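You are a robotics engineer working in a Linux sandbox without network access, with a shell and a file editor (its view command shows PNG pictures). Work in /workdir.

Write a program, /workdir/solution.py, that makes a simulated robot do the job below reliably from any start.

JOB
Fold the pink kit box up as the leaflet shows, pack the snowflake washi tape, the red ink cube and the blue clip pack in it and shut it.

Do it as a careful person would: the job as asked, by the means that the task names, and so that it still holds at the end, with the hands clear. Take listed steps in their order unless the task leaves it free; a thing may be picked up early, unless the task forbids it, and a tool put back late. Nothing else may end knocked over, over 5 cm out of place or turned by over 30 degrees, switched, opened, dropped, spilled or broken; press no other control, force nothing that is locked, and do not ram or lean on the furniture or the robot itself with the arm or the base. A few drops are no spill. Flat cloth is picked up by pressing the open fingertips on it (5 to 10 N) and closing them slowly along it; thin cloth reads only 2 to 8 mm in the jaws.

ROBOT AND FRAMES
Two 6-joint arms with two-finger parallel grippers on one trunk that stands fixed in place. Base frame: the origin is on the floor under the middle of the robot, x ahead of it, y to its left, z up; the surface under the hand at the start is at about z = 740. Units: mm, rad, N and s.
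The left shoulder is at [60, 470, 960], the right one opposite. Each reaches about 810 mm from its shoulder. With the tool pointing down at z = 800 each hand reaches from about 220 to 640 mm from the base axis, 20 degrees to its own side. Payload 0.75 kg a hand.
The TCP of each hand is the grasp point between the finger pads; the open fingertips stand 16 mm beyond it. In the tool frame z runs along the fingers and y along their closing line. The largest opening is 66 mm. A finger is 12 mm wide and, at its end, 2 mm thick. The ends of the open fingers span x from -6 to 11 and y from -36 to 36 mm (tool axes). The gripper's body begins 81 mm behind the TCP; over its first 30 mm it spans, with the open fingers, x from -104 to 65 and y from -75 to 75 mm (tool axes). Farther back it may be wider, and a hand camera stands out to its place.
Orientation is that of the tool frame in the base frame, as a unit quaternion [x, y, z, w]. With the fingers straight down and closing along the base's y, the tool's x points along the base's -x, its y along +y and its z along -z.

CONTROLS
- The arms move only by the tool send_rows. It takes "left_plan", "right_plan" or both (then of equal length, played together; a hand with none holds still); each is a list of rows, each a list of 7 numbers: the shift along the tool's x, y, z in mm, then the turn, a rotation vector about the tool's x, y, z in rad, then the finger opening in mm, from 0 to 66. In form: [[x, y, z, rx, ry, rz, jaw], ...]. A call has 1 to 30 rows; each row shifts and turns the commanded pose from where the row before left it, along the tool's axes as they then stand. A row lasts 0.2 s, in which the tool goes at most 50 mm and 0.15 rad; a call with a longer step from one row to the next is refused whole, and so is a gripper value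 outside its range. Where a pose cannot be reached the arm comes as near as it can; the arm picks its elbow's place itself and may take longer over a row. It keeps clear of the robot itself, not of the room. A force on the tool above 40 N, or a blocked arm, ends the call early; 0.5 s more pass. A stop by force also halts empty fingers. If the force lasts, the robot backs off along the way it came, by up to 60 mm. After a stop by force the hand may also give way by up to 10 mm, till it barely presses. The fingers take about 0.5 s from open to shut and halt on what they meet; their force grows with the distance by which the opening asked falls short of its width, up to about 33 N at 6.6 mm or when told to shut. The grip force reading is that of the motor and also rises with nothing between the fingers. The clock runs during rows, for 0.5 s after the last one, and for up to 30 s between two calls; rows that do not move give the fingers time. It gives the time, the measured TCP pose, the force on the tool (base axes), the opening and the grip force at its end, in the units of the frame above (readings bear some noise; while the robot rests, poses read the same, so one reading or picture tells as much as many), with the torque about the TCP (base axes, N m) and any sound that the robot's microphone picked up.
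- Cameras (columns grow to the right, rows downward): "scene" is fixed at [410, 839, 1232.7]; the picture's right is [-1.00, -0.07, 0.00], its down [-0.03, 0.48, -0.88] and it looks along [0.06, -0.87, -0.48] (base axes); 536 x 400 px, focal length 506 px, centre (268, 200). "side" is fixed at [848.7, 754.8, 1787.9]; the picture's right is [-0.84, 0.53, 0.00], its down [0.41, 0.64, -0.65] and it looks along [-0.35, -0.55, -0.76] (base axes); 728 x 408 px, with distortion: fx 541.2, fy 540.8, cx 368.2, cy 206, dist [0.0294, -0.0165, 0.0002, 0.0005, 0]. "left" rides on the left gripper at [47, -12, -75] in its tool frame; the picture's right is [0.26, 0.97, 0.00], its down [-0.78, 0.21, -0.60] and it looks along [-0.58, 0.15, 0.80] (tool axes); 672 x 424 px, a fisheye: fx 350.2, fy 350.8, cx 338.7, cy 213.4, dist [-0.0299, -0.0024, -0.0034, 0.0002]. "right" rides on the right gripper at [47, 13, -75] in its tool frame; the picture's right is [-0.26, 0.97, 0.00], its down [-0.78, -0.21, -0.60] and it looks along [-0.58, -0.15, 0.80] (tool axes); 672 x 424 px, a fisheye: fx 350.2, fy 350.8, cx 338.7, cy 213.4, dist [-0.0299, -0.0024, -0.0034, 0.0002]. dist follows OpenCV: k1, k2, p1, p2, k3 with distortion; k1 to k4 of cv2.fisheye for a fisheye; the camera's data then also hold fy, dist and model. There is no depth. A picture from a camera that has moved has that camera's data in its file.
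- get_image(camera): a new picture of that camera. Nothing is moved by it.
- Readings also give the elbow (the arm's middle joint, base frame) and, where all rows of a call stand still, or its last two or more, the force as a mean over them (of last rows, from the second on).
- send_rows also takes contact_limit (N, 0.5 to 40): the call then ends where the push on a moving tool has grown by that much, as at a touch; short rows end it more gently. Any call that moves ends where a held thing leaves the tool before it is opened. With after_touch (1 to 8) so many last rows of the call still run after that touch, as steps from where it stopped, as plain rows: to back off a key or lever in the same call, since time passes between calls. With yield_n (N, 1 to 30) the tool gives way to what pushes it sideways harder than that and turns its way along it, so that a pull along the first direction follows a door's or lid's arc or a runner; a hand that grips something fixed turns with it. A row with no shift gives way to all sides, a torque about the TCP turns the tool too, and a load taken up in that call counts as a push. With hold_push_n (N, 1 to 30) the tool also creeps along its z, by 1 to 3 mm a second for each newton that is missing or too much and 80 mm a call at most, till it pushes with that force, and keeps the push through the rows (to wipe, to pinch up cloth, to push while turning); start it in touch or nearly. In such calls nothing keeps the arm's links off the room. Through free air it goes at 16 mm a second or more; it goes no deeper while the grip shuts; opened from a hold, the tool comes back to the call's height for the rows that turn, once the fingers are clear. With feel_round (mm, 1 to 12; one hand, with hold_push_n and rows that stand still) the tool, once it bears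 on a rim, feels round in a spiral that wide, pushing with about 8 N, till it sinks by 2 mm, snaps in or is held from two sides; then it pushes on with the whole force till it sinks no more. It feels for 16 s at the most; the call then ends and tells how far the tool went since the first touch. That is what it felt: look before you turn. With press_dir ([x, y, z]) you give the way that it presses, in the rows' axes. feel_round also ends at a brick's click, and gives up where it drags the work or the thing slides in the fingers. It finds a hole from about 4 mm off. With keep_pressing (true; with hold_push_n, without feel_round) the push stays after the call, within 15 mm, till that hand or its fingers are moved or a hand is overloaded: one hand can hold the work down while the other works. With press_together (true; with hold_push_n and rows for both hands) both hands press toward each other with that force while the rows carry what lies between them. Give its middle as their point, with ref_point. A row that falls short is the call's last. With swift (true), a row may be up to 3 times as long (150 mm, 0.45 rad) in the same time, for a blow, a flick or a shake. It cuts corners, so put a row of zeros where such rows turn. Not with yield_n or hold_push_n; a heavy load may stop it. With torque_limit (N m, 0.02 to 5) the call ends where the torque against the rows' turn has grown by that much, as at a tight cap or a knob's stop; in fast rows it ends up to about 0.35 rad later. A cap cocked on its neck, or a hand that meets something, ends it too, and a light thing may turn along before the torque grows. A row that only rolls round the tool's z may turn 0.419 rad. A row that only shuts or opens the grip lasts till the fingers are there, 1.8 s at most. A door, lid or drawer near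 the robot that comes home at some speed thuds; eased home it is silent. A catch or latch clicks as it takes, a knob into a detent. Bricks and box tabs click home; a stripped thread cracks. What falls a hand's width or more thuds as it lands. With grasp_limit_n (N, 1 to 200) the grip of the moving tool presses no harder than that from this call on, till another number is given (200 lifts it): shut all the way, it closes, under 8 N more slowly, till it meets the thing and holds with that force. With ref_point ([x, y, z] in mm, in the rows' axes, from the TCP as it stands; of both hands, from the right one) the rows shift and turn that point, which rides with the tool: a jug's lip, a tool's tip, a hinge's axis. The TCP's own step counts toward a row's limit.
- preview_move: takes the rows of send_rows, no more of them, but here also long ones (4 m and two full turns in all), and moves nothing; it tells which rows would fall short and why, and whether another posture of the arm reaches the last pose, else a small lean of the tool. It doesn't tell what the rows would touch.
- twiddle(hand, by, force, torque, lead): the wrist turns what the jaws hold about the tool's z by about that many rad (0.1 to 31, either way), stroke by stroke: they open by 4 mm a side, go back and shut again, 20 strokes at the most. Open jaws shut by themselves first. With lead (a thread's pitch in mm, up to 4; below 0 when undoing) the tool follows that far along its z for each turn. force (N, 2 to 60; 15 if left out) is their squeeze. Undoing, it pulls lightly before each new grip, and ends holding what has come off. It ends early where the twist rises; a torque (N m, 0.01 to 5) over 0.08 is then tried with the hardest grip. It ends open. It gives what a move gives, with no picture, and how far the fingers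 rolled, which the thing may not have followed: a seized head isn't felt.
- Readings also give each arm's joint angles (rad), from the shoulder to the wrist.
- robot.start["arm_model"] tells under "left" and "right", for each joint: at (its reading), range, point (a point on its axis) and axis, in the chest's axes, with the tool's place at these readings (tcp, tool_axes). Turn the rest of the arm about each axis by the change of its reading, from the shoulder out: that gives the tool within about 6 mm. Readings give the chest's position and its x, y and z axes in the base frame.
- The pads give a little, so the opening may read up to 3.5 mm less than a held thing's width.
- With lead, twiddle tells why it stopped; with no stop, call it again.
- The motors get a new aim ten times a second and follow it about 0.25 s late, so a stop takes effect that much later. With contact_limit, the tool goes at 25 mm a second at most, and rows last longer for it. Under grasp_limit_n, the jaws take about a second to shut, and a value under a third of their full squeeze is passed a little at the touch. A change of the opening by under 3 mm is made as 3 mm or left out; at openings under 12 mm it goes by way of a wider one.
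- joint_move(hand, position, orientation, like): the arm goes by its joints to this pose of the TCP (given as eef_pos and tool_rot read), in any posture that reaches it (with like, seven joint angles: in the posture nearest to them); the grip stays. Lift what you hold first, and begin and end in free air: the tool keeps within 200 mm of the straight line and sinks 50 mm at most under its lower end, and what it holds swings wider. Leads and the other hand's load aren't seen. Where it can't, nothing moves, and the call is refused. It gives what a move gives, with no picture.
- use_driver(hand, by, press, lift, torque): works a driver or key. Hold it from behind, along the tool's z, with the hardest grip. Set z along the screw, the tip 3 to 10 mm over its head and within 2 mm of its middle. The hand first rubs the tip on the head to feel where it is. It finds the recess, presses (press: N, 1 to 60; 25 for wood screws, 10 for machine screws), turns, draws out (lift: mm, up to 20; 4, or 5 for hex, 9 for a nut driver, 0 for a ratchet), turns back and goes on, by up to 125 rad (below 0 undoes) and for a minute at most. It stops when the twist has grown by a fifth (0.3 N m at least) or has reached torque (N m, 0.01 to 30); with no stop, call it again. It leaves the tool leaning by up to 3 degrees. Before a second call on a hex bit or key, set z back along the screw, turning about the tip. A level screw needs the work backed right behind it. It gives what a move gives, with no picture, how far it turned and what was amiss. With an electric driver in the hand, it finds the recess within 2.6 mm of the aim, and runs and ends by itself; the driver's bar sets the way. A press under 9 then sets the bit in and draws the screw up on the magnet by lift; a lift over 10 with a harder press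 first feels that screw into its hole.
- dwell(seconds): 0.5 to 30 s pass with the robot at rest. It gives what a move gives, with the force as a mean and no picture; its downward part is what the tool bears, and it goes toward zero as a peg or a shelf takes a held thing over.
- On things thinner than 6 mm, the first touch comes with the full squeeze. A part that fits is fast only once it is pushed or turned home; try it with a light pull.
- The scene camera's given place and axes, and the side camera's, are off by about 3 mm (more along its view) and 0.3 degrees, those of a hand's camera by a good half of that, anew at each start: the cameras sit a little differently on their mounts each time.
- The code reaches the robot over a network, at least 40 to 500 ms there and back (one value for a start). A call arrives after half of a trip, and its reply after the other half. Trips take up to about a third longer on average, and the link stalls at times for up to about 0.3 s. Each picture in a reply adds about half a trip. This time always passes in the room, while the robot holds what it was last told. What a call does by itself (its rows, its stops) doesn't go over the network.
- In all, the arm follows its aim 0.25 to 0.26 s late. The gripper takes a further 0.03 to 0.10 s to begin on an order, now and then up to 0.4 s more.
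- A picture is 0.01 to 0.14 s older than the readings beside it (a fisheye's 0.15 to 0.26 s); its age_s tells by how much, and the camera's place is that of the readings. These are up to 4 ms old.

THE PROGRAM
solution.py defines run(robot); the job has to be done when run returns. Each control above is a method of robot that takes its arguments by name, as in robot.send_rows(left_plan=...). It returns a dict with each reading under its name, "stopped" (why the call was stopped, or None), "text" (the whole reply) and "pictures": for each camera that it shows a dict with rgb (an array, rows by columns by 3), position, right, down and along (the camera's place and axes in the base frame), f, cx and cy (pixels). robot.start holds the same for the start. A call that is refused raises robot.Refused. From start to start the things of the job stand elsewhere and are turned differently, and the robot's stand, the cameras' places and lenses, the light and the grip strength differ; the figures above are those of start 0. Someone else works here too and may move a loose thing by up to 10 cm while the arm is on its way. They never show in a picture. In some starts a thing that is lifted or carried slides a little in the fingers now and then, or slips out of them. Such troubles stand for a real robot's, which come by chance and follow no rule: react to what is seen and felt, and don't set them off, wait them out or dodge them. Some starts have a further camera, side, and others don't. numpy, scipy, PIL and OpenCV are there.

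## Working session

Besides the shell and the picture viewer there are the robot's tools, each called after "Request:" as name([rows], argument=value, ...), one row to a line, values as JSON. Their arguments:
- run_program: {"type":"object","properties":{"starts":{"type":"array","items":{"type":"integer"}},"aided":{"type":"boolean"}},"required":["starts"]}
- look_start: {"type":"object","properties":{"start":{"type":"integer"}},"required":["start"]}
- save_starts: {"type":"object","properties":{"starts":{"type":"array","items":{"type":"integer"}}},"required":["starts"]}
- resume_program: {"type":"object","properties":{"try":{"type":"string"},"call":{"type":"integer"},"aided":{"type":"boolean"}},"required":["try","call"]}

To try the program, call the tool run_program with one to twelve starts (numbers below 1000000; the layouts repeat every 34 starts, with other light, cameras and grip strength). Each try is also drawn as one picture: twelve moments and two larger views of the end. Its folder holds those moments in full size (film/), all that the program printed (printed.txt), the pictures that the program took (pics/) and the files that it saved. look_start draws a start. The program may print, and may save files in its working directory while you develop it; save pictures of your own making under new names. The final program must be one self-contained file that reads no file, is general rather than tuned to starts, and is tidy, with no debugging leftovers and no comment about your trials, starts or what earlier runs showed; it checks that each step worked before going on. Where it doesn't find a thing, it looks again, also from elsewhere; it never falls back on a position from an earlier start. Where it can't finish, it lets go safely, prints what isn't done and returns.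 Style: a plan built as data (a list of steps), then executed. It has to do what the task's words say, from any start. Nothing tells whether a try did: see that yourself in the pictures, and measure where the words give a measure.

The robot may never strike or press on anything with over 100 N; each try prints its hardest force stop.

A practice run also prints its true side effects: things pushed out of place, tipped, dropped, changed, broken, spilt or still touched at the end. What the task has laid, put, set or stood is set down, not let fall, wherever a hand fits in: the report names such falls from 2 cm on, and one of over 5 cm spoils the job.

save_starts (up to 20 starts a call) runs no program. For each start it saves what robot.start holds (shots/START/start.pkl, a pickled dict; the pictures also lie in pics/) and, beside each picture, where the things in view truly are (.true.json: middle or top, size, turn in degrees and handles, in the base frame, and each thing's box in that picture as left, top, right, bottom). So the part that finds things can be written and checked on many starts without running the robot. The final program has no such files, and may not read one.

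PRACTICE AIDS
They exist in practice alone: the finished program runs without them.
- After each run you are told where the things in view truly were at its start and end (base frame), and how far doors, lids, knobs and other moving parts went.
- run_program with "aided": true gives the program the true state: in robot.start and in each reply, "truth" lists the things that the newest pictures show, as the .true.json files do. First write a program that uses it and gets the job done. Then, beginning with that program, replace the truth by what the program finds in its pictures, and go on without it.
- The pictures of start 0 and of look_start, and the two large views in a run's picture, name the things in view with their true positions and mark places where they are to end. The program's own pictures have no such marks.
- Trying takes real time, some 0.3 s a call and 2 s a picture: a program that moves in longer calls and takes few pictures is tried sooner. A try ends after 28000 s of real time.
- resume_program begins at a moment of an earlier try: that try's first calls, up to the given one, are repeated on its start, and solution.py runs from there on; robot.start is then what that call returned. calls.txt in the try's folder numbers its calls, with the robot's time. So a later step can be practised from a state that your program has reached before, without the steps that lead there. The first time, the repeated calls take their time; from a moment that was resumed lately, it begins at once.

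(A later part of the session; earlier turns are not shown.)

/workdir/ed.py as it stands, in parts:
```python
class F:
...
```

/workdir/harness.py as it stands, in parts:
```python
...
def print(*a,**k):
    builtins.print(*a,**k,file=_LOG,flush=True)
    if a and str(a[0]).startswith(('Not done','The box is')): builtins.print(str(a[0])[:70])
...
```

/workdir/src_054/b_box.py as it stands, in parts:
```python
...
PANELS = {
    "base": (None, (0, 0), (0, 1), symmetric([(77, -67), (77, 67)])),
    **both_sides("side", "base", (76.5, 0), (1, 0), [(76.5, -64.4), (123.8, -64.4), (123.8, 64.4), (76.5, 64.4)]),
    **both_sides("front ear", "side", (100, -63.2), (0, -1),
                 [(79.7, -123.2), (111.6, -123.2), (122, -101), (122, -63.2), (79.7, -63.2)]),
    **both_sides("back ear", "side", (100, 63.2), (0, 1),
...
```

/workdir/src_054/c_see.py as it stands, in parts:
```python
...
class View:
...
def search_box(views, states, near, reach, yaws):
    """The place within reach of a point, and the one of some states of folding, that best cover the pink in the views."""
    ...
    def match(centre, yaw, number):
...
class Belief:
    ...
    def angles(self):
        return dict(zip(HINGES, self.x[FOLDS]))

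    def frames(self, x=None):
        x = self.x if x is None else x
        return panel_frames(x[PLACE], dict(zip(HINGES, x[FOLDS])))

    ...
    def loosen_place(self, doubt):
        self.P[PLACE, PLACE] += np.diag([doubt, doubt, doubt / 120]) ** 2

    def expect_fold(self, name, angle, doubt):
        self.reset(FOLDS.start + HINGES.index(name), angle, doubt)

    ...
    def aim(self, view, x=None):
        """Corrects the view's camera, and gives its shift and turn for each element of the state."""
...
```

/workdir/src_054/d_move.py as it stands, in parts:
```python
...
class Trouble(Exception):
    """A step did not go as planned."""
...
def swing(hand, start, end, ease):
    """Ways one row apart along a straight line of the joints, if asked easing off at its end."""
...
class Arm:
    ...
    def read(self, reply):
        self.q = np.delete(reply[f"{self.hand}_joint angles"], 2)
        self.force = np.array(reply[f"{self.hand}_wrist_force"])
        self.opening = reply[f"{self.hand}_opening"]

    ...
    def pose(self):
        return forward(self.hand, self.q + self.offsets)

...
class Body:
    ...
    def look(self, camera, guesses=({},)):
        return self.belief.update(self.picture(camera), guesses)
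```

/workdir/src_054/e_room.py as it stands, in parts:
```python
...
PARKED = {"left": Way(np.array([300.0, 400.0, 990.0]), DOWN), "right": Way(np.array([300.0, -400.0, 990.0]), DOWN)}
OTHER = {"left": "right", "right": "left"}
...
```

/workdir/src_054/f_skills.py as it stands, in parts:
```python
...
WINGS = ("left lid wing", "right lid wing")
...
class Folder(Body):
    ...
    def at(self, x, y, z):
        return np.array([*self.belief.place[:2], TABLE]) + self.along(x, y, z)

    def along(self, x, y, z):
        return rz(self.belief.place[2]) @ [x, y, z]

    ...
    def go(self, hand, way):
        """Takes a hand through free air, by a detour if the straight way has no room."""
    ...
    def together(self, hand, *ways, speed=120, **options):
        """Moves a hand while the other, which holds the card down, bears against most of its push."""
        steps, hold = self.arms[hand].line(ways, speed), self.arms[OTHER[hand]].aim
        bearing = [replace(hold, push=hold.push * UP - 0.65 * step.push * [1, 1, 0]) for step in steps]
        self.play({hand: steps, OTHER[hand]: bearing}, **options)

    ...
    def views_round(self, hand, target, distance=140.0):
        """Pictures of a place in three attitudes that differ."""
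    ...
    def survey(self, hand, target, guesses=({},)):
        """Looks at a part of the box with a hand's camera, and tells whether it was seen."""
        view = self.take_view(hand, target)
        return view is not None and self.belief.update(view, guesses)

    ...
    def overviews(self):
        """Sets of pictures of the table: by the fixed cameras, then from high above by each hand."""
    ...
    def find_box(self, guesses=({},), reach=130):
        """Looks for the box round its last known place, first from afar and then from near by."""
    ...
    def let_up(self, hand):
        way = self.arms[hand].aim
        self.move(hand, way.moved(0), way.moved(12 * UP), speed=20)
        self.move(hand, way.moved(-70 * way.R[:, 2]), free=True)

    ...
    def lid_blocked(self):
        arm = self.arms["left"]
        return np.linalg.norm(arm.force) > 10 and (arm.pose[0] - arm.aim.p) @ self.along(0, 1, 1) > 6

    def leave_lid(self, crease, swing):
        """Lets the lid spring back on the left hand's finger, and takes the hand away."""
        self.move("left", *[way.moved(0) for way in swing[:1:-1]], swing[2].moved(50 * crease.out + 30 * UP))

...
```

```bash
cd /workdir; cat src/g_pack.py src/h_plan.py
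```

```text
# ---------------------------------------------------------------- The goods and their board

STOWAGE = np.array([(-69, -51), (69, 59)])
GRIP_HEIGHT, CARRY_HEIGHT = 6.0, 70.0


class Worker(Folder):
    """What the hands can do with the goods and their board."""

    def __init__(self, robot):
        super().__init__(robot)
        self.board_home = None

    def get_ready(self):
        """Brings the arms to known poses, finds the box, and learns the arms' offsets by looking at it."""
        for hand in ("right", "left"):
            self.jump(hand, PARKED[hand])
        self.find_box(reach=330)
        self.calibrate_arms()
        self.farthest = max(card_points(self.belief.frames()), key=lambda point: point[0])

    def calibrate_arms(self):
        for hand in HANDS:
            self.calibrate(hand)

    def riding(self):
        """The goods that lie on the board."""
        return [name for name in GOODS if name in self.things and self.floor_under(self.things[name]) > TABLE + CARD]

    def note(self, name, place):
        for good in self.riding() if name == BOARD else ():
            self.things[good] = self.things[good] + (place - self.things[BOARD]) * [1, 1, 0]
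        self.things[name] = place

    def spot(self, view, name, span):
        """Looks in a view for a thing round its last known place, and notes where it is if it shows well."""
        place, size = self.things.get(name, np.array([400.0, -100.0, 0.0])), 2 if name == BOARD else 1
        for span, step in ((span if name in self.things else 400, 4 * size), (24 * size, size)):
            floor = TABLE if name == BOARD else self.floor_under(place)
            place, score = match_thing(view, THINGS[name], floor, place, span, step)
        seen = score > (0.33 if view.camera in HANDS else 0.2)
        self.quality = score
        if seen:
            self.note(name, place)
        return seen

    def look_over(self, name, target, distance, lean):
        """Looks for a thing from above a point with the right hand's camera."""
        self.go("left", PARKED["left"])
        view = self.take_view("right", np.array([*target[:2], TABLE]), distance, (lean, lean + 18))
        seen = view is not None and self.spot(view, name, 160)
        for other in GOODS if seen and name == BOARD else ():
            if other not in self.packed:
                self.spot(view, other, 80)
        return seen

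    def locate(self, name):
        """Finds a thing: near its last known place, else where the fixed cameras show it, else all over the table."""
        distance = 260 if name == BOARD else 150
        near_by = lambda: any(self.look_over(name, self.things[name], distance, lean) for lean in (0, 25))
        if name in self.things and near_by():
            return
        self.park()
        if any(self.spot(self.picture(camera), name, 400) and near_by() for camera in self.fixed_cameras):
            return
        last = self.things.pop(name, None)
        for target in [self.at(0, 0, 0), (400, -100), (400, -320), (300, -200), (500, -200), (400, 80)]:
            if self.look_over(name, target, 260, 10) and near_by():
                return
        if last is not None:
            self.things[name] = last
        raise Trouble(f"the {name} is not to be seen")

    def locate_all(self):
        """Finds the board and the goods that are still to be packed."""
        self.locate(BOARD)
        for name in GOODS:
            if name not in self.things and name not in self.packed:
                self.locate(name)

    def board_outline(self, place):
        return THINGS[BOARD].outline(place, TABLE)

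    def bare_board_under(self, way):
        """Looks from just above a pose whether the fingertips would land on bare board."""
        self.go("left", PARKED["left"])
        self.go("right", way.moved(-80 * way.R[:, 2], jaw=WIDE))
        view = self.picture("right")
        pixels = view.project(way.p + np.mgrid[-9:10:3, -9:10:3, :1].T[0])
        return view.sample(THINGS[BOARD].tint(*view.ratios).astype(np.float32), pixels).mean() > 0.7

    def slide_board(self, shift):
        """Presses on a free part of the board near its middle and slides it with all that lies on it."""
        place, riding = self.things[BOARD], self.riding()
        spots = np.array([(x, y, 0) for x in np.linspace(-42, 42, 7) for y in np.linspace(-60, 60, 9)]) @ rz(place[2]).T
        spots += [*place[:2], TABLE + THINGS[BOARD].size[2]]
        free = np.min([-THINGS[name].margin(self.things[name], spots) for name in riding] + [np.full(len(spots), 28)], 0)
        start = spots[(free - np.linalg.norm(spots[:, :2] - place[:2], axis=1) / 8).argmax()]
        spare, path = self.plan_drag("right", start, start + [*shift, 0], 19, riding)
        if spare < -12:
            raise Trouble("there is no room to slide the board")
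        if self.bare_board_under(path[0]):
            self.drag("right", path)
            self.note(BOARD, place + [*shift, 0])
        self.locate(BOARD)

    def clear_board(self):
        """Slides the board out of the room that folding takes."""
        self.locate_all()
        if self.board_home is None:
            self.board_home = self.things[BOARD].copy()
        for _ in range(5):
            beyond = self.board_outline(self.things[BOARD])[:, 1].max() - BOARD_LINE
            if beyond < -4:
                return
            self.slide_board([0, -beyond - 18])
        raise Trouble("the board would not slide aside")

    def push_box_clear(self):
        """Pushes the shut box by its front wall till it is out of the board's way."""
        for _ in range(4):
            short = self.board_outline(self.board_home)[:, 1].max() + 10 - card_points(self.belief.frames())[:, 1].min()
            if short < 0:
                return
            crease, shift = Crease("back wall").placed(self.belief.frames()), (short + 12) * np.array([0.0, 1.0, 0.0])
            ways = [replace(crease.from_front(self.at(0, -72, 24), pitch=pitch), jaw=WIDE) for pitch in (34, 42, 52, 62)]
            paths = [[way.moved(share * shift) for share in np.linspace(0, 1, 4)] for way in ways]
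            path = max(paths, key=lambda path: room("right", path, np.zeros((0, 3))))
            self.go("right", path[0].moved(-25 * crease.out + 50 * UP))
            self.move("right", path[0].moved(-25 * crease.out), free=True)
            self.move("right", *path, speed=50)
            self.move("right", path[-1].moved(-25 * crease.out), path[-1].moved(-25 * crease.out + 60 * UP), free=True)
            self.belief.expect_place(self.belief.place + shift, 10)
            if not self.survey("right", self.at(0, -30, 40)):
                self.find_box()
        raise Trouble("the box would not slide out of the board's way")

    def return_board(self):
        self.locate(BOARD)
        for _ in range(5):
            shift = (self.board_home - self.things[BOARD])[:2]
            if np.linalg.norm(shift) < 20:
                return
            self.slide_board(shift)
        raise Trouble("the board would not slide back")

    def stowed(self, name):
        outline = self.in_box_frame(THINGS[name].outline(self.things[name], 0))
        return ((outline > STOWAGE[0]) & (outline < STOWAGE[1])).all()

    def gripping(self, place, floor, tilt, jaw):
        """The fingers astride a good, closing along the first axis of its place."""
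        R = tool_axes(-UP, rz(place[2])[:, 0]) @ ry(np.radians(tilt))
        return Way(np.array([*place[:2], floor + GRIP_HEIGHT]) + 4 * R[:, 2] * abs(sin(tilt)), R, jaw)

    def over(self, way):
        return way.moved((TABLE + CARRY_HEIGHT - way.p[2]) * UP)

    def setting(self, name, flip, tilt, width):
        return self.gripping(self.slot(name) + [0, 0, (flip - 1) * np.pi / 2], TABLE + CARD, tilt, width + 7)

    def plan_packing(self, name):
        """The turn of the hand on a good, its opening, and its flip and tilt in the box, that leave most room."""
        thing, place, card, plans = THINGS[name], self.things[name], self.card([name]), []
        width = thing.size[0]
        for spin in np.radians(np.arange(0, 360, 30 if thing.round else 90 if width == thing.size[1] else 180)):
            for tilt in (0, -14, 14):
                take = self.gripping(place + [0, 0, spin], self.floor_under(place), tilt, width)
                closing = lambda jaw: [replace(take, jaw=part) for part in np.linspace(width, jaw, 5)]
                spare, jaw = max((min(room("right", closing(jaw), card), 8) + (jaw - width) / 8, jaw)
                                 for jaw in (min(WIDE, width + 26), width + 16, width + 9))
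                for flip in (1, -1):
                    put = self.setting(name, flip, tilt, width)
                    route = [self.over(take).toward(self.over(put), share) for share in np.linspace(0, 1, 6)]
                    rest = min(room("right", [put] + route, card), 8)
                    effort = abs(tilt) / 4 + np.linalg.norm(rotvec(take.R.T @ put.R))
                    plans.append((spare + rest - effort, spin, jaw, flip, tilt))
        spare, *plan = max(plans)
        print('   plan', round(spare), np.round(plan, 1))
        if spare < -25:
            raise Trouble(f"the {name} is out of reach")
        return plan

    def look_at_grip(self, name, way):
        """Looks for a good in the attitude of gripping it, from a little aside, where its top does not glare."""
        self.go("right", self.over(way).moved(16 * UP + 25 * way.R[:, 0], jaw=WIDE))
        if not self.spot(self.picture("right"), name, 48):
            self.locate(name)

    def pick(self, name):
        """Takes a good once a look from just above shows it where it was thought to be."""
        for _ in range(4):
            (spin, jaw, flip, tilt), before = self.plan_packing(name), self.things[name]
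            take = lambda place: self.gripping(place + [0, 0, spin], self.floor_under(place), tilt, jaw)
            self.look_at_grip(name, take(before))
            place = self.things[name]
            period = np.pi / 2 if THINGS[name].size[0] == THINGS[name].size[1] else np.pi
            place[2] -= period * np.round((place[2] - before[2]) / period)
            if np.linalg.norm((place - before)[:2]) < 10 and abs(place[2] - before[2]) < 0.25:
                break
        way = take(place)
        self.go("right", self.over(way))
        self.move("right", way.moved(25 * UP), way.moved(4 * UP), way, speed=60, free=True)
        self.taken_from = way
        del self.things[name]
        self.move("right", *[way.moved(0, jaw=0)] * 6, grasp_limit_n=13)
        self.move("right", self.over(way).moved(0, jaw=0), speed=80)
        return flip, tilt

    def check_load(self, name):
        if self.arms["right"].opening < 12:
            self.things[name], self.taken_from = np.array([*self.arms["right"].aim.p[:2], 0.0]), None
            raise Trouble(f"the {name} is not in the fingers")

    def lower(self, way):
        """Lowers what the right hand holds, and tells whether it came all the way down."""
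        shut = way.moved(0, jaw=0)
        self.move("right", self.over(shut), shut.moved(15 * UP), speed=70)
        self.move("right", shut, speed=25)
        return self.arms["right"].pose[0][2] < way.p[2] + 10

    def let_go(self, way):
        self.move("right", way, way, way, grasp_limit_n=200)
        self.taken_from = None
        self.move("right", way.moved(25 * UP), self.over(way), speed=70)

    def box_below(self):
        """Looks past what the right hand holds, from higher up if need be, whether the box is where it was."""
        before, way = self.belief.place, self.arms["right"].aim
        self.belief.loosen_place(3)
        for lift in (0, 35, 70):
            if lift:
                self.move("right", way.moved(lift * unit(UP - [0, 0.5, 0])), speed=80)
            view, (tips, R) = self.picture("right"), self.arms["right"].pose
            view.hide(tips + np.array([(x, y, z) for x in (-32, 32) for y in (-28, 28) for z in (-18, 10)]) @ R.T)
            if self.belief.update(view):
                return self.off_station(before) < 15
        return False

    def pack(self, name):
        """Moves a good to its slot in the box and looks that it lies clear of where the wings and the flap will go."""
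        self.locate_all()
        flip, tilt = self.pick(name)
        put = lambda: self.setting(name, flip, tilt, self.arms["right"].opening + 1)
        self.check_load(name)
        self.move("right", self.over(put()).moved(0, jaw=0), speed=110)
        self.check_load(name)
        if not self.box_below():
            raise Trouble("the box is not where it was")
        self.check_load(name)
        way = put()
        if not self.lower(way):
            raise Trouble(f"the {name} does not come down on the box's floor")
        self.let_go(way)
        self.things[name] = self.slot(name)
        self.look_at_grip(name, way)
        if not self.stowed(name):
            raise Trouble(f"the {name} does not lie in its slot")
        self.packed.append(name)
        del self.things[name]

    def back_off(self):
        """Sets down what is carried, lets go of the card and takes both hands away."""
        if self.taken_from is not None:
            way, back = self.arms["right"].aim, self.taken_from
            self.move("right", way.moved(max(0.0, TABLE + CARRY_HEIGHT - way.p[2]) * UP))
            self.lower(back)
            self.let_go(back)
        for hand in sorted(HANDS, key=lambda hand: -self.arms[hand].aim.push[2]):
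            way = self.arms[hand].aim
            if way.p[2] < TABLE + 60 or hand_distance(way, self.card()) < 40:
                way = way.moved(0, jaw=way.jaw if way.push[2] < -5 else max(way.jaw, 26))
                retreat = [way.moved(far * unit(UP * 0.5 - way.R[:, 2])) for far in (20, 45, 70)]
                self.move(hand, way, way, *[way for way in retreat if strain(hand, [way]) < 0.15], speed=60, free=True)
        self.park()
# ---------------------------------------------------------------- The plan

# Places of the box's base at which both arms have room for a step.
FAR, NEAR, HIGH = np.array([354.0, 14.0, 0.04]), np.array([424.0, 36.0, 0.11]), np.array([338.0, 62.0, 0.03])


@dataclass
class Step:
    """What to do, where the box has to lie for it, and the folds whose sum must then have reached an angle; the
    steps that it needs, the states that trouble may leave, and whether a look alone cannot tell that it is done."""
    what: str
    skill: Callable
    arguments: tuple = ()
    station: np.ndarray = None
    folds: tuple = ()
    least: float = 0.0
    tries: int = 6
    needs: tuple = ()
    guesses: list = None
    felt: bool = False


EARS = ["left back ear", "right back ear", "left front ear", "right front ear"]
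FRONT_HOLDS, BACK_HOLDS = [(0, 20), (0, 34), (0, 48)], [(0, 0), (0, -20)]
START_LEFT = Step("start the left side", Worker.start_side, ("left",), FAR, ("left side",), 5, 8)
START_RIGHT = Step("start the right side", Worker.start_side, ("right",), NEAR, ("right side",), 5, 8)
START_FRONT = Step("start the front wall", Worker.start_front_wall, (), FAR, ("front wall",), 4)
START_BACK = Step("start the back wall", Worker.lift_edge, (Crease("back wall"), 209.5, 7, 28, BACK_HOLDS), FAR, ("back wall", "lid"), 3, 8)
LID_FOLDS = (*[Step(f"fold the {wing}", Worker.fold_wing, (wing,), HIGH, (wing,), 85) for wing in WINGS],
             Step("fold the lid flap", Worker.fold_flap, (106,), HIGH, ("lid flap",), 40))
PLAN = [
    Step("find the box", Worker.get_ready),
    Step("slide the board aside", Worker.clear_board),
    Step("bring the box between the arms", Worker.calibrate_arms, (), FAR),
    START_LEFT,
    START_RIGHT,
    Step("fold the left side up", Worker.fold_up, ("left side", 47.3, 150, [(14, 0), (30, 0), (48, 0)]), NEAR, ("left side",), 75, needs=(START_LEFT,)),
    Step("fold the right side up", Worker.fold_up, ("right side", 47.3, 150, [(-14, 0), (-30, 0), (-48, 0)]), FAR, ("right side",), 75, needs=(START_RIGHT,)),
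    *[Step(f"fold the {ear} in", Worker.fold_ear, (ear,), FAR, (ear,), 78) for ear in EARS],
    START_FRONT,
    Step("fold the front wall up", Worker.fold_up, ("front wall", 98.2, 92, FRONT_HOLDS), FAR, ("front wall",), 30, needs=(START_FRONT,)),
    Step("crease the wall top", Worker.crease_wall_top, (), FAR, ("wall top", "inner wall"), 35),
    Step("roll the inner wall over", Worker.roll_over, (), FAR, ("wall top", "inner wall"), 170, guesses=UNROLLED + [LOCKED], felt=True),
    START_BACK,
    Step("raise the back wall", Worker.fold_up, ("back wall", 209.5, 102, BACK_HOLDS), FAR, ("back wall", "lid"), 38, needs=(START_BACK,)),
    Step("fold the back wall up", Worker.stand_back_wall, (), FAR, ("back wall", "lid"), 65),
    *LID_FOLDS,
    *[Step(f"pack the {name}", Worker.pack, (name,), FAR, tries=8) for name in GOODS],
    Step("shut the lid", Worker.shut_lid, (), HIGH, ("back wall", "lid"), 170, needs=LID_FOLDS, guesses=[SHUT] + SPRUNG, felt=True),
    Step("push the box out of the board's way", Worker.push_box_clear),
    Step("slide the board back", Worker.return_board),
]


def carry_out(worker, step):
    """Tries a step till it has worked; after trouble the hands back off and the box is looked for anew."""
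    folded = lambda: sum(worker.belief.angles[name] for name in step.folds) >= step.least
    guesses = step.guesses or [{name: angle} for name in step.folds[:1] for angle in (0, 30, 60, 85)]
    troubled = False
    for attempt in range(step.tries):
        try:
            if troubled:
                worker.back_off()
                bent = {name: worker.belief.angles[name] for fold in step.folds for name in lineage(fold)}
                worker.find_box([bent] + guesses if worker.folding else [{}])
            troubled = worker.folding = False
            if step.folds and not step.felt and folded():
                return True
            if not all(carry_out(worker, earlier) for earlier in step.needs):
                return False
            if step.station is not None and worker.off_station(step.station) > (13 if attempt else 22):
                worker.bring_box(step.station)
            step.skill(worker, *step.arguments)
            worker.folding = False
            if folded():
                return True
        except (Trouble, worker.robot.Refused) as trouble:
            print(f"While trying to {step.what}: {trouble}")
            troubled = True
    return False


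def run(robot):
    worker, left = Worker(robot), list(PLAN)
    while left and carry_out(worker, left[0]):
        left.pop(0)
    for _ in range(3):
        try:
            worker.back_off()
            break
        except Trouble as trouble:
            print(f"While taking the hands away: {trouble}")
    print("Not done: " + "; ".join(step.what for step in left) if left else "The box is folded, packed and shut.")
```

```bash
cd /workdir; cat harness.py x0.py x7.py ed.py dry.py; ls runs | tail -20; nproc
```

```text
# ================= dev harness
import pickle,os,builtins,traceback,sys as _sys,time as _time
np.set_printoptions(precision=1,suppress=True,linewidth=200)
_LOG=open('log.txt','a')
def print(*a,**k):
    builtins.print(*a,**k,file=_LOG,flush=True)
    if a and str(a[0]).startswith(('Not done','The box is')): builtins.print(str(a[0])[:70])
def _short(n): return 'flap' if n=='lid flap' else 'lid' if n=='lid' else ''.join(w[0] for w in n.split())
LAST={};TN={'washi tape':'snowflake washi tape','ink cube':'red ink cube','clip pack':'blue clip pack','board':'goods board'}
class Spy:
    def __init__(s,robot,n=0): s.r=robot;s.start=robot.start;s.Refused=robot.Refused;s.n=n;s.T={};s.t=0;s.note(robot.start)
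    def note(s,r):
        s.t=r.get('t',s.t);s.last=r
        for t in r.get('truth',[]): s.T[t['name'].replace('pink kit box ','')]=t
    def __getattr__(s,name):
        f=getattr(s.r,name)
        def g(**k):
            s.n+=1;r=f(**k);s.note(r)
            extra=[l for l in r['text'].split('\n') if not l.startswith(('left_','right_','t:','chest','truth'))and l.strip()]
            if name!='get_image' and (r['stopped'] or any(w in ' '.join(extra) for w in('short','ound','click','commanded','heard'))): print('   !',s.n,' | '.join(e for e in extra if 'joints allow' not in e)[:230])
            return r
        return g
def show(body,tag,hand=None):
    s=body.robot;b=s.T.get('pink kit box');B=body.belief;o=f"{s.n} {tag}"
    if b: o+=f" {b['centre'][0]:.0f},{b['centre'][1]:.0f},{b['yaw']:.0f} "+(f"z{b['centre'][2]-741:.0f} t{b['tilt']} " if b['centre'][2]>742.5 else '')+' '.join(f"{_short(n)}={t['now']:.0f}" for n,t in s.T.items() if 'now' in t and abs(t['now']-LAST.get(n,0))>0.9)
    LAST.update({n:t['now'] for n,t in s.T.items() if 'now' in t and abs(t['now']-LAST.get(n,0))>0.9})
    if hand:
        a=body.arms[hand];R=rz(B.place[2]);f=lambda v:','.join(f'{x:.0f}' for x in v);o+=f" |@{f(R.T@(a.pose[0]-[*B.place[:2],740]))} e {f(R.T@(a.pose[0]-a.aim.p))} F {f(R.T@a.force)} o{a.opening}"
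    print(o)
def overlay(v,frames,span=4):
    im=v.rgb.copy();i,p,_,_=visible_edges(frames,v.eye)
    for u in v.project(p):
        if abs(u).max()<2000: cv2.circle(im,tuple((u*8).astype(int)),7,(0,0,255),-1,cv2.LINE_AA,3)
    i,p,m,g,n=v.card_edges(frames,span)
    for u,mm in zip(v.project(p),m): cv2.circle(im,tuple((u*8).astype(int)),8,(0,200,0) if abs(mm)<1.5 else (255,120,0),-1,cv2.LINE_AA,3)
    return im
_update=Belief.update;SPY=[None]
def _upd(B,view,guesses=({},)):
    pre=(B.x.copy(),B.P.copy());ok=_update(B,view,guesses);s=SPY[0];n=s.n;tag=f'{n:04d}_{view.camera}'
    bad=' '.join(f"{_short(k)}={a:.0f}"+(f"/{s.T[k]['now']:.0f}" if k in s.T else '') for k,a in B.angles.items() if (abs(a-s.T[k]['now'])>(1.5 if 'wing' in k else 4.5) if k in s.T else abs(a)>3))
    pic=dict(view.data);pic['rgb']=cv2.imencode('.png',view.rgb)[1]
    if not ok or any(abs(a-s.T[k]['now'])>8 for k,a in B.angles.items() if k in s.T) or B.quality[0]<0.68*B.quality[1]:
        pickle.dump(dict(camera=view.camera,pic=pic,x=pre[0],P=pre[1],mounts=B.mounts,guesses=guesses,T=dict(s.T)),open(f'look_{tag}.pkl','wb'))
    cv2.imwrite(f'ov_{tag}.jpg',overlay(view,B.frames())[...,::-1])
    b=s.T.get('pink kit box');e=np.array([*(B.place[:2]-b['centre'][:2]),np.degrees(wrap(B.place[2]-np.radians(b['yaw'])))]) if b else B.place*[1,1,57.3]
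    print(f"   look {n} {view.camera} {'ok' if ok else 'FAIL'} {B.quality[0]}/{B.quality[1]} s{B.surprise:.0f} {e} {bad}");return ok
Belief.update=_upd
_spot=Worker.spot
def _sp(b,view,name,span):
    ok=_spot(b,view,name,span);t=b.robot.T.get(TN[name]);p=b.things.get(name)
    e=np.array([*(p[:2]-t['centre'][:2]),np.degrees(p[2])-t.get('yaw',0)]) if t and ok else p
    if ok:
        im=view.rgb.copy();fl=TABLE if name==BOARD else b.floor_under(p)
        for z in(fl,fl+THINGS[name].size[2]): cv2.polylines(im,[np.clip(view.project(THINGS[name].outline(p,z)),-999,2000).round().astype(np.int32)],True,(255,255,0))
        cv2.imwrite(f'ov_{b.robot.n:04d}_{name.split()[-1]}.jpg',im[...,::-1])
    print(f"   spot {b.robot.n} {view.camera} {name} {'ok' if ok else 'FAIL'} {b.quality:.2f} {e}",t and [round(c) for c in t['centre']]);return ok
Worker.spot=_sp
def save(body,tag):
    A={h:{k:(vars(v) if k=='aim' else v) for k,v in vars(a).items() if k!='belief'} for h,a in body.arms.items()}
    rest={k:v for k,v in vars(body).items() if k not in('robot','belief','arms','taken_from')}
    pickle.dump(dict(B=vars(body.belief),A=A,rest=rest,n=body.robot.n,T=body.robot.T),open(f'ck_{tag}.pkl','wb'))
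def begin(robot,ck=None):
    if not ck:
        SPY[0]=Spy(robot);return _Worker(SPY[0])
    d=pickle.load(open(ck,'rb'));b=_Worker.__new__(_Worker);b.things={};b.taken_from=None;b.folding=False;b.wing_folds={};b.packed=[];vars(b).update(d['rest']);SPY[0]=b.robot=Spy(robot,d['n']);b.robot.T={**d['T'],**b.robot.T}
    b.belief=Belief.__new__(Belief);vars(b.belief).update(d['B']);b.arms={}
    for h,v in d['A'].items():
        a=b.arms[h]=Arm.__new__(Arm);vars(a).update(v);a.aim=Way(**v['aim']);a.belief=b.belief
    return b
_play=Body.play;QUIET={'touch_down','let_up'}
def _pl(b,steps,free=False,**o):
    f=_sys._getframe(1)
    while f.f_code.co_name in('move','play','_pl','_pl3','together','rise'): f=f.f_back
    try: _play(b,steps,free,**o)
    finally:
        if not free and f.f_code.co_name not in QUIET: show(b,f"{f.f_code.co_name[:9]}:{f.f_lineno} {list(steps)[0][0]}",list(steps)[0])
Body.play=_pl
_carry=carry_out;_Worker=Worker;_run=run;_ALL=list(PLAN);_T0=_time.time()
def carry_out(b,step):
    if _sys._getframe(1).f_code.co_name!='run': return _carry(b,step)
    i=next(k for k,s in enumerate(_ALL) if s is step);save(b,i);print(f'== {i} {step.what}: call {b.robot.n} t {b.robot.t:.0f} real {_time.time()-_T0:.0f}')
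    ok=_carry(b,step);show(b,'-> '+('done' if ok else 'FAILED'))
    if step is PLAN[-1]: save(b,i+1)
    return ok
def drive(robot,first=0,last=99,ck=None,prepare=None):
    global Worker
    b=begin(robot,ck);PLAN[:]=_ALL[first:last];Worker=lambda robot:b
    if prepare: prepare(b)
    try: _run(robot)
    except Exception: print(traceback.format_exc());builtins.print(traceback.format_exc()[-400:])
    print(f'== end: call {b.robot.n} t {b.robot.t:.0f} real {_time.time()-_T0:.0f}',' '.join(f"{_short(n)}={t['now']:.0f}" for n,t in b.robot.T.items() if 'now' in t))
def run(robot): drive(robot)

# ================= mischief: moves the box, interrupts skills
_carry2=carry_out;RNG=[None];TODO={};FUSE=[0]
def mischief_box(b,i):
    r=RNG[0];old=b.belief.place;a=r.uniform(0,6.3);d=r.uniform(60,100)
    goal=old+[d*np.cos(a),d*np.sin(a),r.uniform(-.3,.3)];goal[0]=np.clip(goal[0],315,425)
    print('   MISCHIEF box',i,goal-old)
    try:
        b.park();hand,t=(b.carry_tray if b.belief.angles['inner wall']>70 else b.tow)(goal);b.park();b.picture('scene');show(b,'moved')
    except Trouble as e: print('   mischief failed',e)
    b.belief.expect_place(old,1)
_pl2=Body.play
def _pl3(b,steps,free=False,**o):
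    _pl2(b,steps,free,**o)
    if FUSE[0] and b.folding:
        FUSE[0]-=1
        if not FUSE[0]:
            f=_sys._getframe(1)
            while f.f_code.co_name in('move','play','_pl','_pl3','together','rise'): f=f.f_back
            for arm in b.arms.values(): arm.sense=arm.sense*1
            print('   MISCHIEF stop in',f.f_code.co_name,f.f_lineno);raise Trouble('mischief')
Body.play=_pl3
def carry_out(b,step):
    if _sys._getframe(1).f_code.co_name!='run': return _carry(b,step)
    i=next(k for k,s in enumerate(_ALL) if s is step);save(b,i);print(f'== {i} {step.what}: call {b.robot.n} t {b.robot.t:.0f} real {_time.time()-_T0:.0f}')
    if i==1:
        r=RNG[0]=np.random.default_rng(int(b.belief.place[0]*100))
        TODO.update({int(k):'box' for k in [r.choice([4,6,18]),r.choice([22,23,24])]})
        TODO.update({int(k):'stop' for k in [r.integers(3,7),r.integers(7,11),r.integers(11,15),r.integers(15,18),r.integers(18,21)]+[24]*int(r.integers(0,2))})
        print('   TODO',TODO)
    if TODO.get(i)=='box': mischief_box(b,i)
    FUSE[0]=int(RNG[0].integers(1,{24:16,14:8}.get(i,6))) if TODO.get(i)=='stop' else 0
    ok=_carry(b,step);show(b,'-> '+('done' if ok else 'FAILED'))
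    return ok
def run(robot): drive(robot)
class F:
    def __init__(s,n): import glob;s.p=glob.glob(f'/workdir/src/{n}*.py')[0];s.s=open(s.p).read()
    def __call__(s,a,b):
        assert s.s.count(a)==1,(a,s.s.count(a));s.s=s.s.replace(a,b);open(s.p,'w').write(s.s);return s
    def between(s,a,b,new):
        i=s.s.index(a);j=s.s.index(b,i) if b else len(s.s);s.s=s.s[:i]+new+s.s[j:];open(s.p,'w').write(s.s);return s
"dry run of the whole plan from true layouts: perfect arms, no pictures.  python dry.py [-n STEPS] STARTS"
from off import *
import os
N={'snowflake washi tape':'washi tape','red ink cube':'ink cube','blue clip pack':'clip pack'}
OUT=[]
def _p(*a):
    t=' '.join(map(str,a)).strip()
    if t.startswith('plan') and float(t.split()[1])>=int(os.environ.get('LIM',0)) or t.startswith('re-anchor'): return
    OUT.append(t[:90])
import builtins,off;_print=builtins.print;off.print=_p
class FakeRobot:
    class Refused(Exception): pass
def _play(b,steps,free=False,**o):
    f=sys._getframe(1)
    while f.f_code.co_name in('move','together'): f=f.f_back
    for h,ways in steps.items():
        a=b.arms[h];s=strain(h,ways)
        if s>0.03: OUT.append(f'STRAIN {h} {s:.2f} {f.f_code.co_name}:{f.f_lineno}')
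        for w in ways: a.rows_to(w)
        a.q=a.q_aim.copy();a.opening=max(a.aim.jaw,30 if b.taken_from else 8.4 if f.f_code.co_name=='roll_over' else 2.0)
    b.rows+=max(map(len,steps.values()))
def _jump(b,h,way):
    a=b.arms[h];a.q=a.q_aim=inverse(h,way.p,way.R);a.assume_command(a.q,"exact");a.aim=way
Body.play=_play;Body.jump=_jump;Body.picture=lambda b,c:None;Body.wait=lambda b,s:None;Body.look=lambda b,c,g=None:True;Worker.check_load=lambda b,n:setattr(b.arms["right"],"opening",THINGS[n].size[0]-1.5)
Belief.update=lambda B,v,g=[{}]:bool([B.expect_folds(g[0],1) if 'lid flap' in g[0] else 0])
class _V:
    def hide(s,p): pass
Body.picture=lambda b,c:_V()
def _fb(b,g=[{}],reach=0):
    for k,a in g[0].items(): b.belief.expect_fold(k,a,1)
    b.park()
Worker.bare_board_under=lambda b,w:True;Worker.find_box=_fb;Worker.spot=lambda b,v,n,s:True
_tow=Folder.tow
def tow(b,g):
    r=_tow(b,g);b.tows.append(b.belief.place);return r
Folder.tow=tow
def make(s):
    r=FakeRobot();r.start=shot(s);b=Worker(r);T=truth(s);b.rows=0;b.tows=[];b.belief.x[:24]=0
    a,m,c=(np.array(T[n]['centre'][:2]) for n in N);B=T['pink kit box']
    b.things={N[n]:np.array([*T[n]['centre'][:2],np.radians(T[n].get('yaw',0))]) for n in N};b.things[BOARD]=np.array([*(a+c+m)/3,np.arctan2(*(c-a)[::-1])-np.pi/2])
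    b.belief.expect_place((*B['centre'][:2],np.radians(B['yaw'])),1);return b
if __name__=='__main__':
    A=sys.argv[1:];n=len(PLAN)
    if A[0]=='-n': n=int(A[1]);A=A[2:]
    for s in map(int,A):
        b=make(s);t=time.time();o=[]
        for i,st in enumerate(PLAN[:n]):
            OUT.clear();k=len(b.tows);ok=carry_out(b,st)
            if OUT or len(b.tows)>k or not ok: o.append(f"[{i}{'' if ok else ' FAILED'}] "+(f'tows {len(b.tows)-k} ' if len(b.tows)>k else '')+'; '.join(OUT[:5]))
            if not ok: break
        _print(s,f'rows {b.rows} cpu {time.time()-t:.0f}',' '.join(o),flush=True)
053_start35
053_start36
053_start37
053_start38
053_start39
053_start40
053_start41
053_start42
053_start43
053_start44
054_start39
054_start40
054_start42
054_start43
054_start45
054_start46
054_start47
054_start48
054_start49
054_start50
2
```

```bash
cd /workdir; python - <<'P'
import glob,re,numpy as np
rows=[]
for f in sorted(glob.glob('runs/05[1-4]_start*/log.txt')):
    step=None;k=0
    for l in open(f):
        m=re.match(r'== (\d+) ',l)
        if m: step=int(m[1]);k=0
        if 'swing_lid' in l and ' e ' in l:
            m=re.search(r' e (\S+) F (\S+)',l);e=np.array(m[1].split(','),float);F=np.array(m[2].split(','),float)
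            rows.append((step,k%3,np.linalg.norm(e),np.linalg.norm(F),e@[0,1,1],f.split('/')[1],e,F));k+=1
for st in (17,24):
    for k in range(3):
        r=[x for x in rows if x[0]==st and x[1]==k]
        a=np.array([x[2:5] for x in r])
        print(st,k,len(r),np.percentile(a,[50,90,100],axis=0).round(1).T.tolist())
        for x in r:
            if x[3]>9 and x[2]>5: print('    ',x[5],x[6],x[7])
P
grep -h "MISCHIEF\|While\|!" runs/054_start4[25]/log.txt | head -50
```

```text
17 0 43 [[3.6, 5.8, 7.3], [3.5, 4.1, 6.6], [-1.0, 0.0, 3.0]]
17 1 42 [[3.2, 5.1, 6.4], [6.1, 6.7, 7.1], [0.0, 1.9, 2.0]]
17 2 40 [[3.1, 5.4, 6.0], [3.2, 4.1, 6.4], [0.0, 2.0, 2.0]]
24 0 43 [[3.0, 5.0, 11.7], [3.7, 4.7, 20.2], [-1.0, 0.8, 4.0]]
     054_start50 [-0. -6. 10.] [-6.  7. 18.]
24 1 42 [[2.8, 4.7, 6.3], [4.1, 5.1, 5.8], [-1.0, 0.0, 1.0]]
24 2 39 [[3.2, 5.5, 9.7], [3.0, 4.2, 6.4], [-1.0, 0.2, 2.0]]
   MISCHIEF stop in find_edge 1368
While trying to fold the left side up: mischief
   MISCHIEF stop in turn_round 1457
While trying to fold the left back ear in: mischief
   MISCHIEF stop in go 1076
While trying to fold the front wall up: mischief
   ! 400 stopped in row 7 (right hand): the held thing left the tool; the commanded pose is now the measured one
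   ! 403 stopped in row 7 (right hand): the held thing left the tool; the commanded pose is now the measured one
   ! 406 heard: click, click
   MISCHIEF stop in touch_down 1083
While trying to start the back wall: mischief
   MISCHIEF stop in turn_round 1465
While trying to fold the left lid wing: mischief
   MISCHIEF box 23 [69.4 12.8 -0.2]
While trying to pack the ink cube: the box is not where it was
While trying to pack the ink cube: the ink cube is not in the fingers
   MISCHIEF stop in let_up 1360
While trying to shut the lid: mischief
   MISCHIEF stop in touch_down 1084
While trying to start the right side: mischief
   MISCHIEF box 6 [-22.8 -59.2   0. ]
While trying to fold the right side up: the box is not where it was
   MISCHIEF stop in turn_round 1457
While trying to fold the left front ear in: mischief
   MISCHIEF stop in touch_down 1083
While trying to fold the front wall up: mischief
   ! 419 stopped in row 7 (right hand): the held thing left the tool; the commanded pose is now the measured one
   ! 424 heard: click, click
   MISCHIEF stop in go 1076
While trying to start the back wall: mischief
   MISCHIEF stop in fold_flap 1504
While trying to fold the lid flap: mischief
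   MISCHIEF box 23 [-38.4  -3.7   0.2]
While trying to pack the ink cube: the box is not where it was
   MISCHIEF stop in tuck_flap 1606
While trying to shut the lid: mischief
```

```bash
cd /workdir; python - <<'P'
import glob,re,collections
C=collections.defaultdict(lambda:[0,0,[]])
for f in sorted(glob.glob('runs/05[1-4]_start*/log.txt')):
    step=None;last=None
    for l in open(f):
        m=re.match(r'== (\d+) ',l)
        if m: step=int(m[1]);last=None
        if l.strip().startswith('look '): last=l.strip()
        if '-> done' in l and last:
            C[step][0]+=1
            if 'FAIL' in last: C[step][1]+=1;C[step][2].append(f.split('/')[1]+' '+last.split()[4])
for k in sorted(C): print(k,C[k])
P
```

```text
0 [42, 0, []]
2 [42, 0, []]
3 [42, 0, []]
4 [42, 1, ['051_start17 95/185']]
5 [42, 1, ['051_start16 42/82']]
6 [42, 4, ['051_start15 28/47', '053_start40 17/32', '054_start40 27/54', '054_start46 44/83']]
7 [42, 0, []]
8 [42, 0, []]
9 [42, 0, []]
10 [41, 1, ['053_start40 45/80']]
11 [41, 0, []]
12 [41, 0, []]
13 [41, 0, []]
14 [41, 0, []]
15 [41, 0, []]
16 [40, 1, ['053_start43 62/119']]
17 [39, 0, []]
18 [39, 0, []]
19 [39, 0, []]
20 [38, 0, []]
21 [38, 0, []]
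22 [38, 0, []]
23 [38, 0, []]
24 [37, 0, []]
25 [21, 0, []]
26 [1, 0, []]
```

```bash
cd /workdir; python - <<'P'
from ed import F
f=F('f_')
f('''    def card(self, but=()):
''','''    def hinge(self, name):
        R, t = self.belief.frames()[name]
        return t + R @ [*PANELS[name][1], 0]

    def card(self, but=()):
''')
f('''        views = list(self.views_round(hand, self.at(0, 0, 30), 180))
''','''        target = (self.at(0, 0, 30) + np.mean([self.hinge(name) for name in guesses[0]], 0)) / 2
        views = list(self.views_round(hand, target, 180))
''')
f('''    def plan_tow(self, goal):
''','''    def inspect(self, hand, target, guesses=({},)):
        """Looks at what a step has done."""
        if not self.survey(hand, target, guesses):
            raise Trouble("the box does not look as it should")

    def plan_tow(self, goal):
''')
f('''            if not self.survey(*(self.carry_tray if locked else self.tow)(station)):
                self.find_box()
''','''            if not self.survey(*(self.carry_tray if locked else self.tow)(station)):
                self.find_box(reach=250)
''')
f('''        for views in self.overviews():
            place, number = search_box(views, states, old[:2], reach, old[2] + np.radians(turns))
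''','''        for views, reach in zip(self.overviews(), (reach, 330, 450)):
            place, number = search_box(views, states, old[:2], reach, old[2] + np.radians(turns))
''')
f('''        self.belief.loosen_place(1.5)
        self.look(hand)
''','''        self.belief.loosen_place(1.5)
        if not self.look(hand) and self.belief.match < 0.17:
            raise Trouble("the box is not where it was")
''')
f('''        self.look(hand, [{crease.name: a} for a in (3, 20)])
''','''        guesses = [{crease.name: a} for a in (3, 20)]
        if not self.look(hand, guesses):
            self.inspect(hand, self.hinge(crease.name), guesses)
''')
f('''        self.survey("right", self.at(0, -90, 10), [{"front wall": a} for a in (3, 20)])
''','''        self.inspect("right", self.at(0, -90, 10), [{"front wall": a} for a in (3, 20)])
''')
f('''        self.look(hand, [{name: a} for a in (5, 25, 50, 80, 105)])
        self.let_up(OTHER[hand])
''','''        guesses = [{name: a} for a in (5, 25, 50, 80, 105)]
        seen = self.look(hand, guesses)
        self.let_up(OTHER[hand])
        if not seen:
            self.go(OTHER[hand], PARKED[OTHER[hand]])
            self.inspect(hand, self.hinge(name), guesses)
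''')
f('''        R, t = self.belief.frames()[name]
        self.survey(OTHER[hand], t + R @ [*PANELS[name][1], 0])
''','''        self.inspect(OTHER[hand], self.hinge(name))
''')
f('''        self.survey(OTHER[hand], self.at(0, 80, 90))
''','''        self.inspect(OTHER[hand], self.at(0, 80, 90))
''')
f('''        self.survey(hand, self.at(0, -80, 30))
''','''        self.inspect(hand, self.at(0, -80, 30))
''')
f('''        self.survey(hand, self.at(0, -40, 30))
''','''        self.inspect(hand, self.at(0, -40, 30))
''')
f('''        self.survey("right", self.at(0, 80, 70))
''','''        self.inspect("right", self.at(0, 80, 70))
''')
f('''        for part in (swing[:7], swing[7:13], swing[13:]):
            self.together(hand, *part, speed=60)
        return crease, swing
''','''        for first, end in ((0, 7), (7, 13), (13, len(swing))):
            self.together(hand, *swing[first:end], speed=60)
            if self.lid_blocked():
                self.leave_lid(crease, swing[:end])
                if first:
                    wing = min(WINGS, key=self.belief.angles.get)
                    self.belief.expect_fold(wing, min(82, self.belief.angles[wing]), 0.3)
                raise Trouble("the lid is blocked on its way")
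        return crease, swing
''')
f('''np.linalg.norm(arm.force) > 10 and (arm.pose[0] - arm.aim.p) @ self.along(0, 1, 1) > 6''','''np.linalg.norm(arm.force) > 10 and np.linalg.norm(arm.pose[0] - arm.aim.p) > 6''')
f('''        if self.lid_blocked():
            self.leave_lid(crease, swing)
            self.belief.expect_fold(min(WINGS, key=self.belief.angles.get), 82, 0.3)
            raise Trouble("a wing does not go into the box")
        self.let_up("right")
''','''        self.let_up("right")
''')
c=F('c_')
c('''        self.quality = good, clear
''','''        self.quality = good, clear
        self.match = (good + 3) / (clear + 3)
''')
c('''        self.mounts = mounts
''','''        self.mounts, self.match = mounts, 1.0
''')
P
python - <<'P'
import glob,re,numpy as np
for f in sorted(glob.glob('/workdir/runs/0[45][0-9]_start*/log.txt')):
    L=open(f).read().split('\n')
    for i,l in enumerate(L):
        if 'tuck_flap' in l and ' l ' in l and ' e ' in l and (i+1<len(L) and 'tuck_flap' not in L[i+1]):
            m=re.search(r' e (\S+) F (\S+)',l);e=np.array(m[1].split(','),float);F=np.array(m[2].split(','),float)
            if np.linalg.norm(F)>6.5 or np.linalg.norm(e)>6: print(f.split('/')[3],e,F)
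P
```

```text
049_start3 [11. -2. 11.] [-5.  9. 19.]
049_start3 [ 7.  3. -2.] [-2.  2.  3.]
050_start4 [-1. -1.  1.] [-3.  5. 11.]
052_start26 [-4.  3. -5.] [-2.  2.  3.]
```

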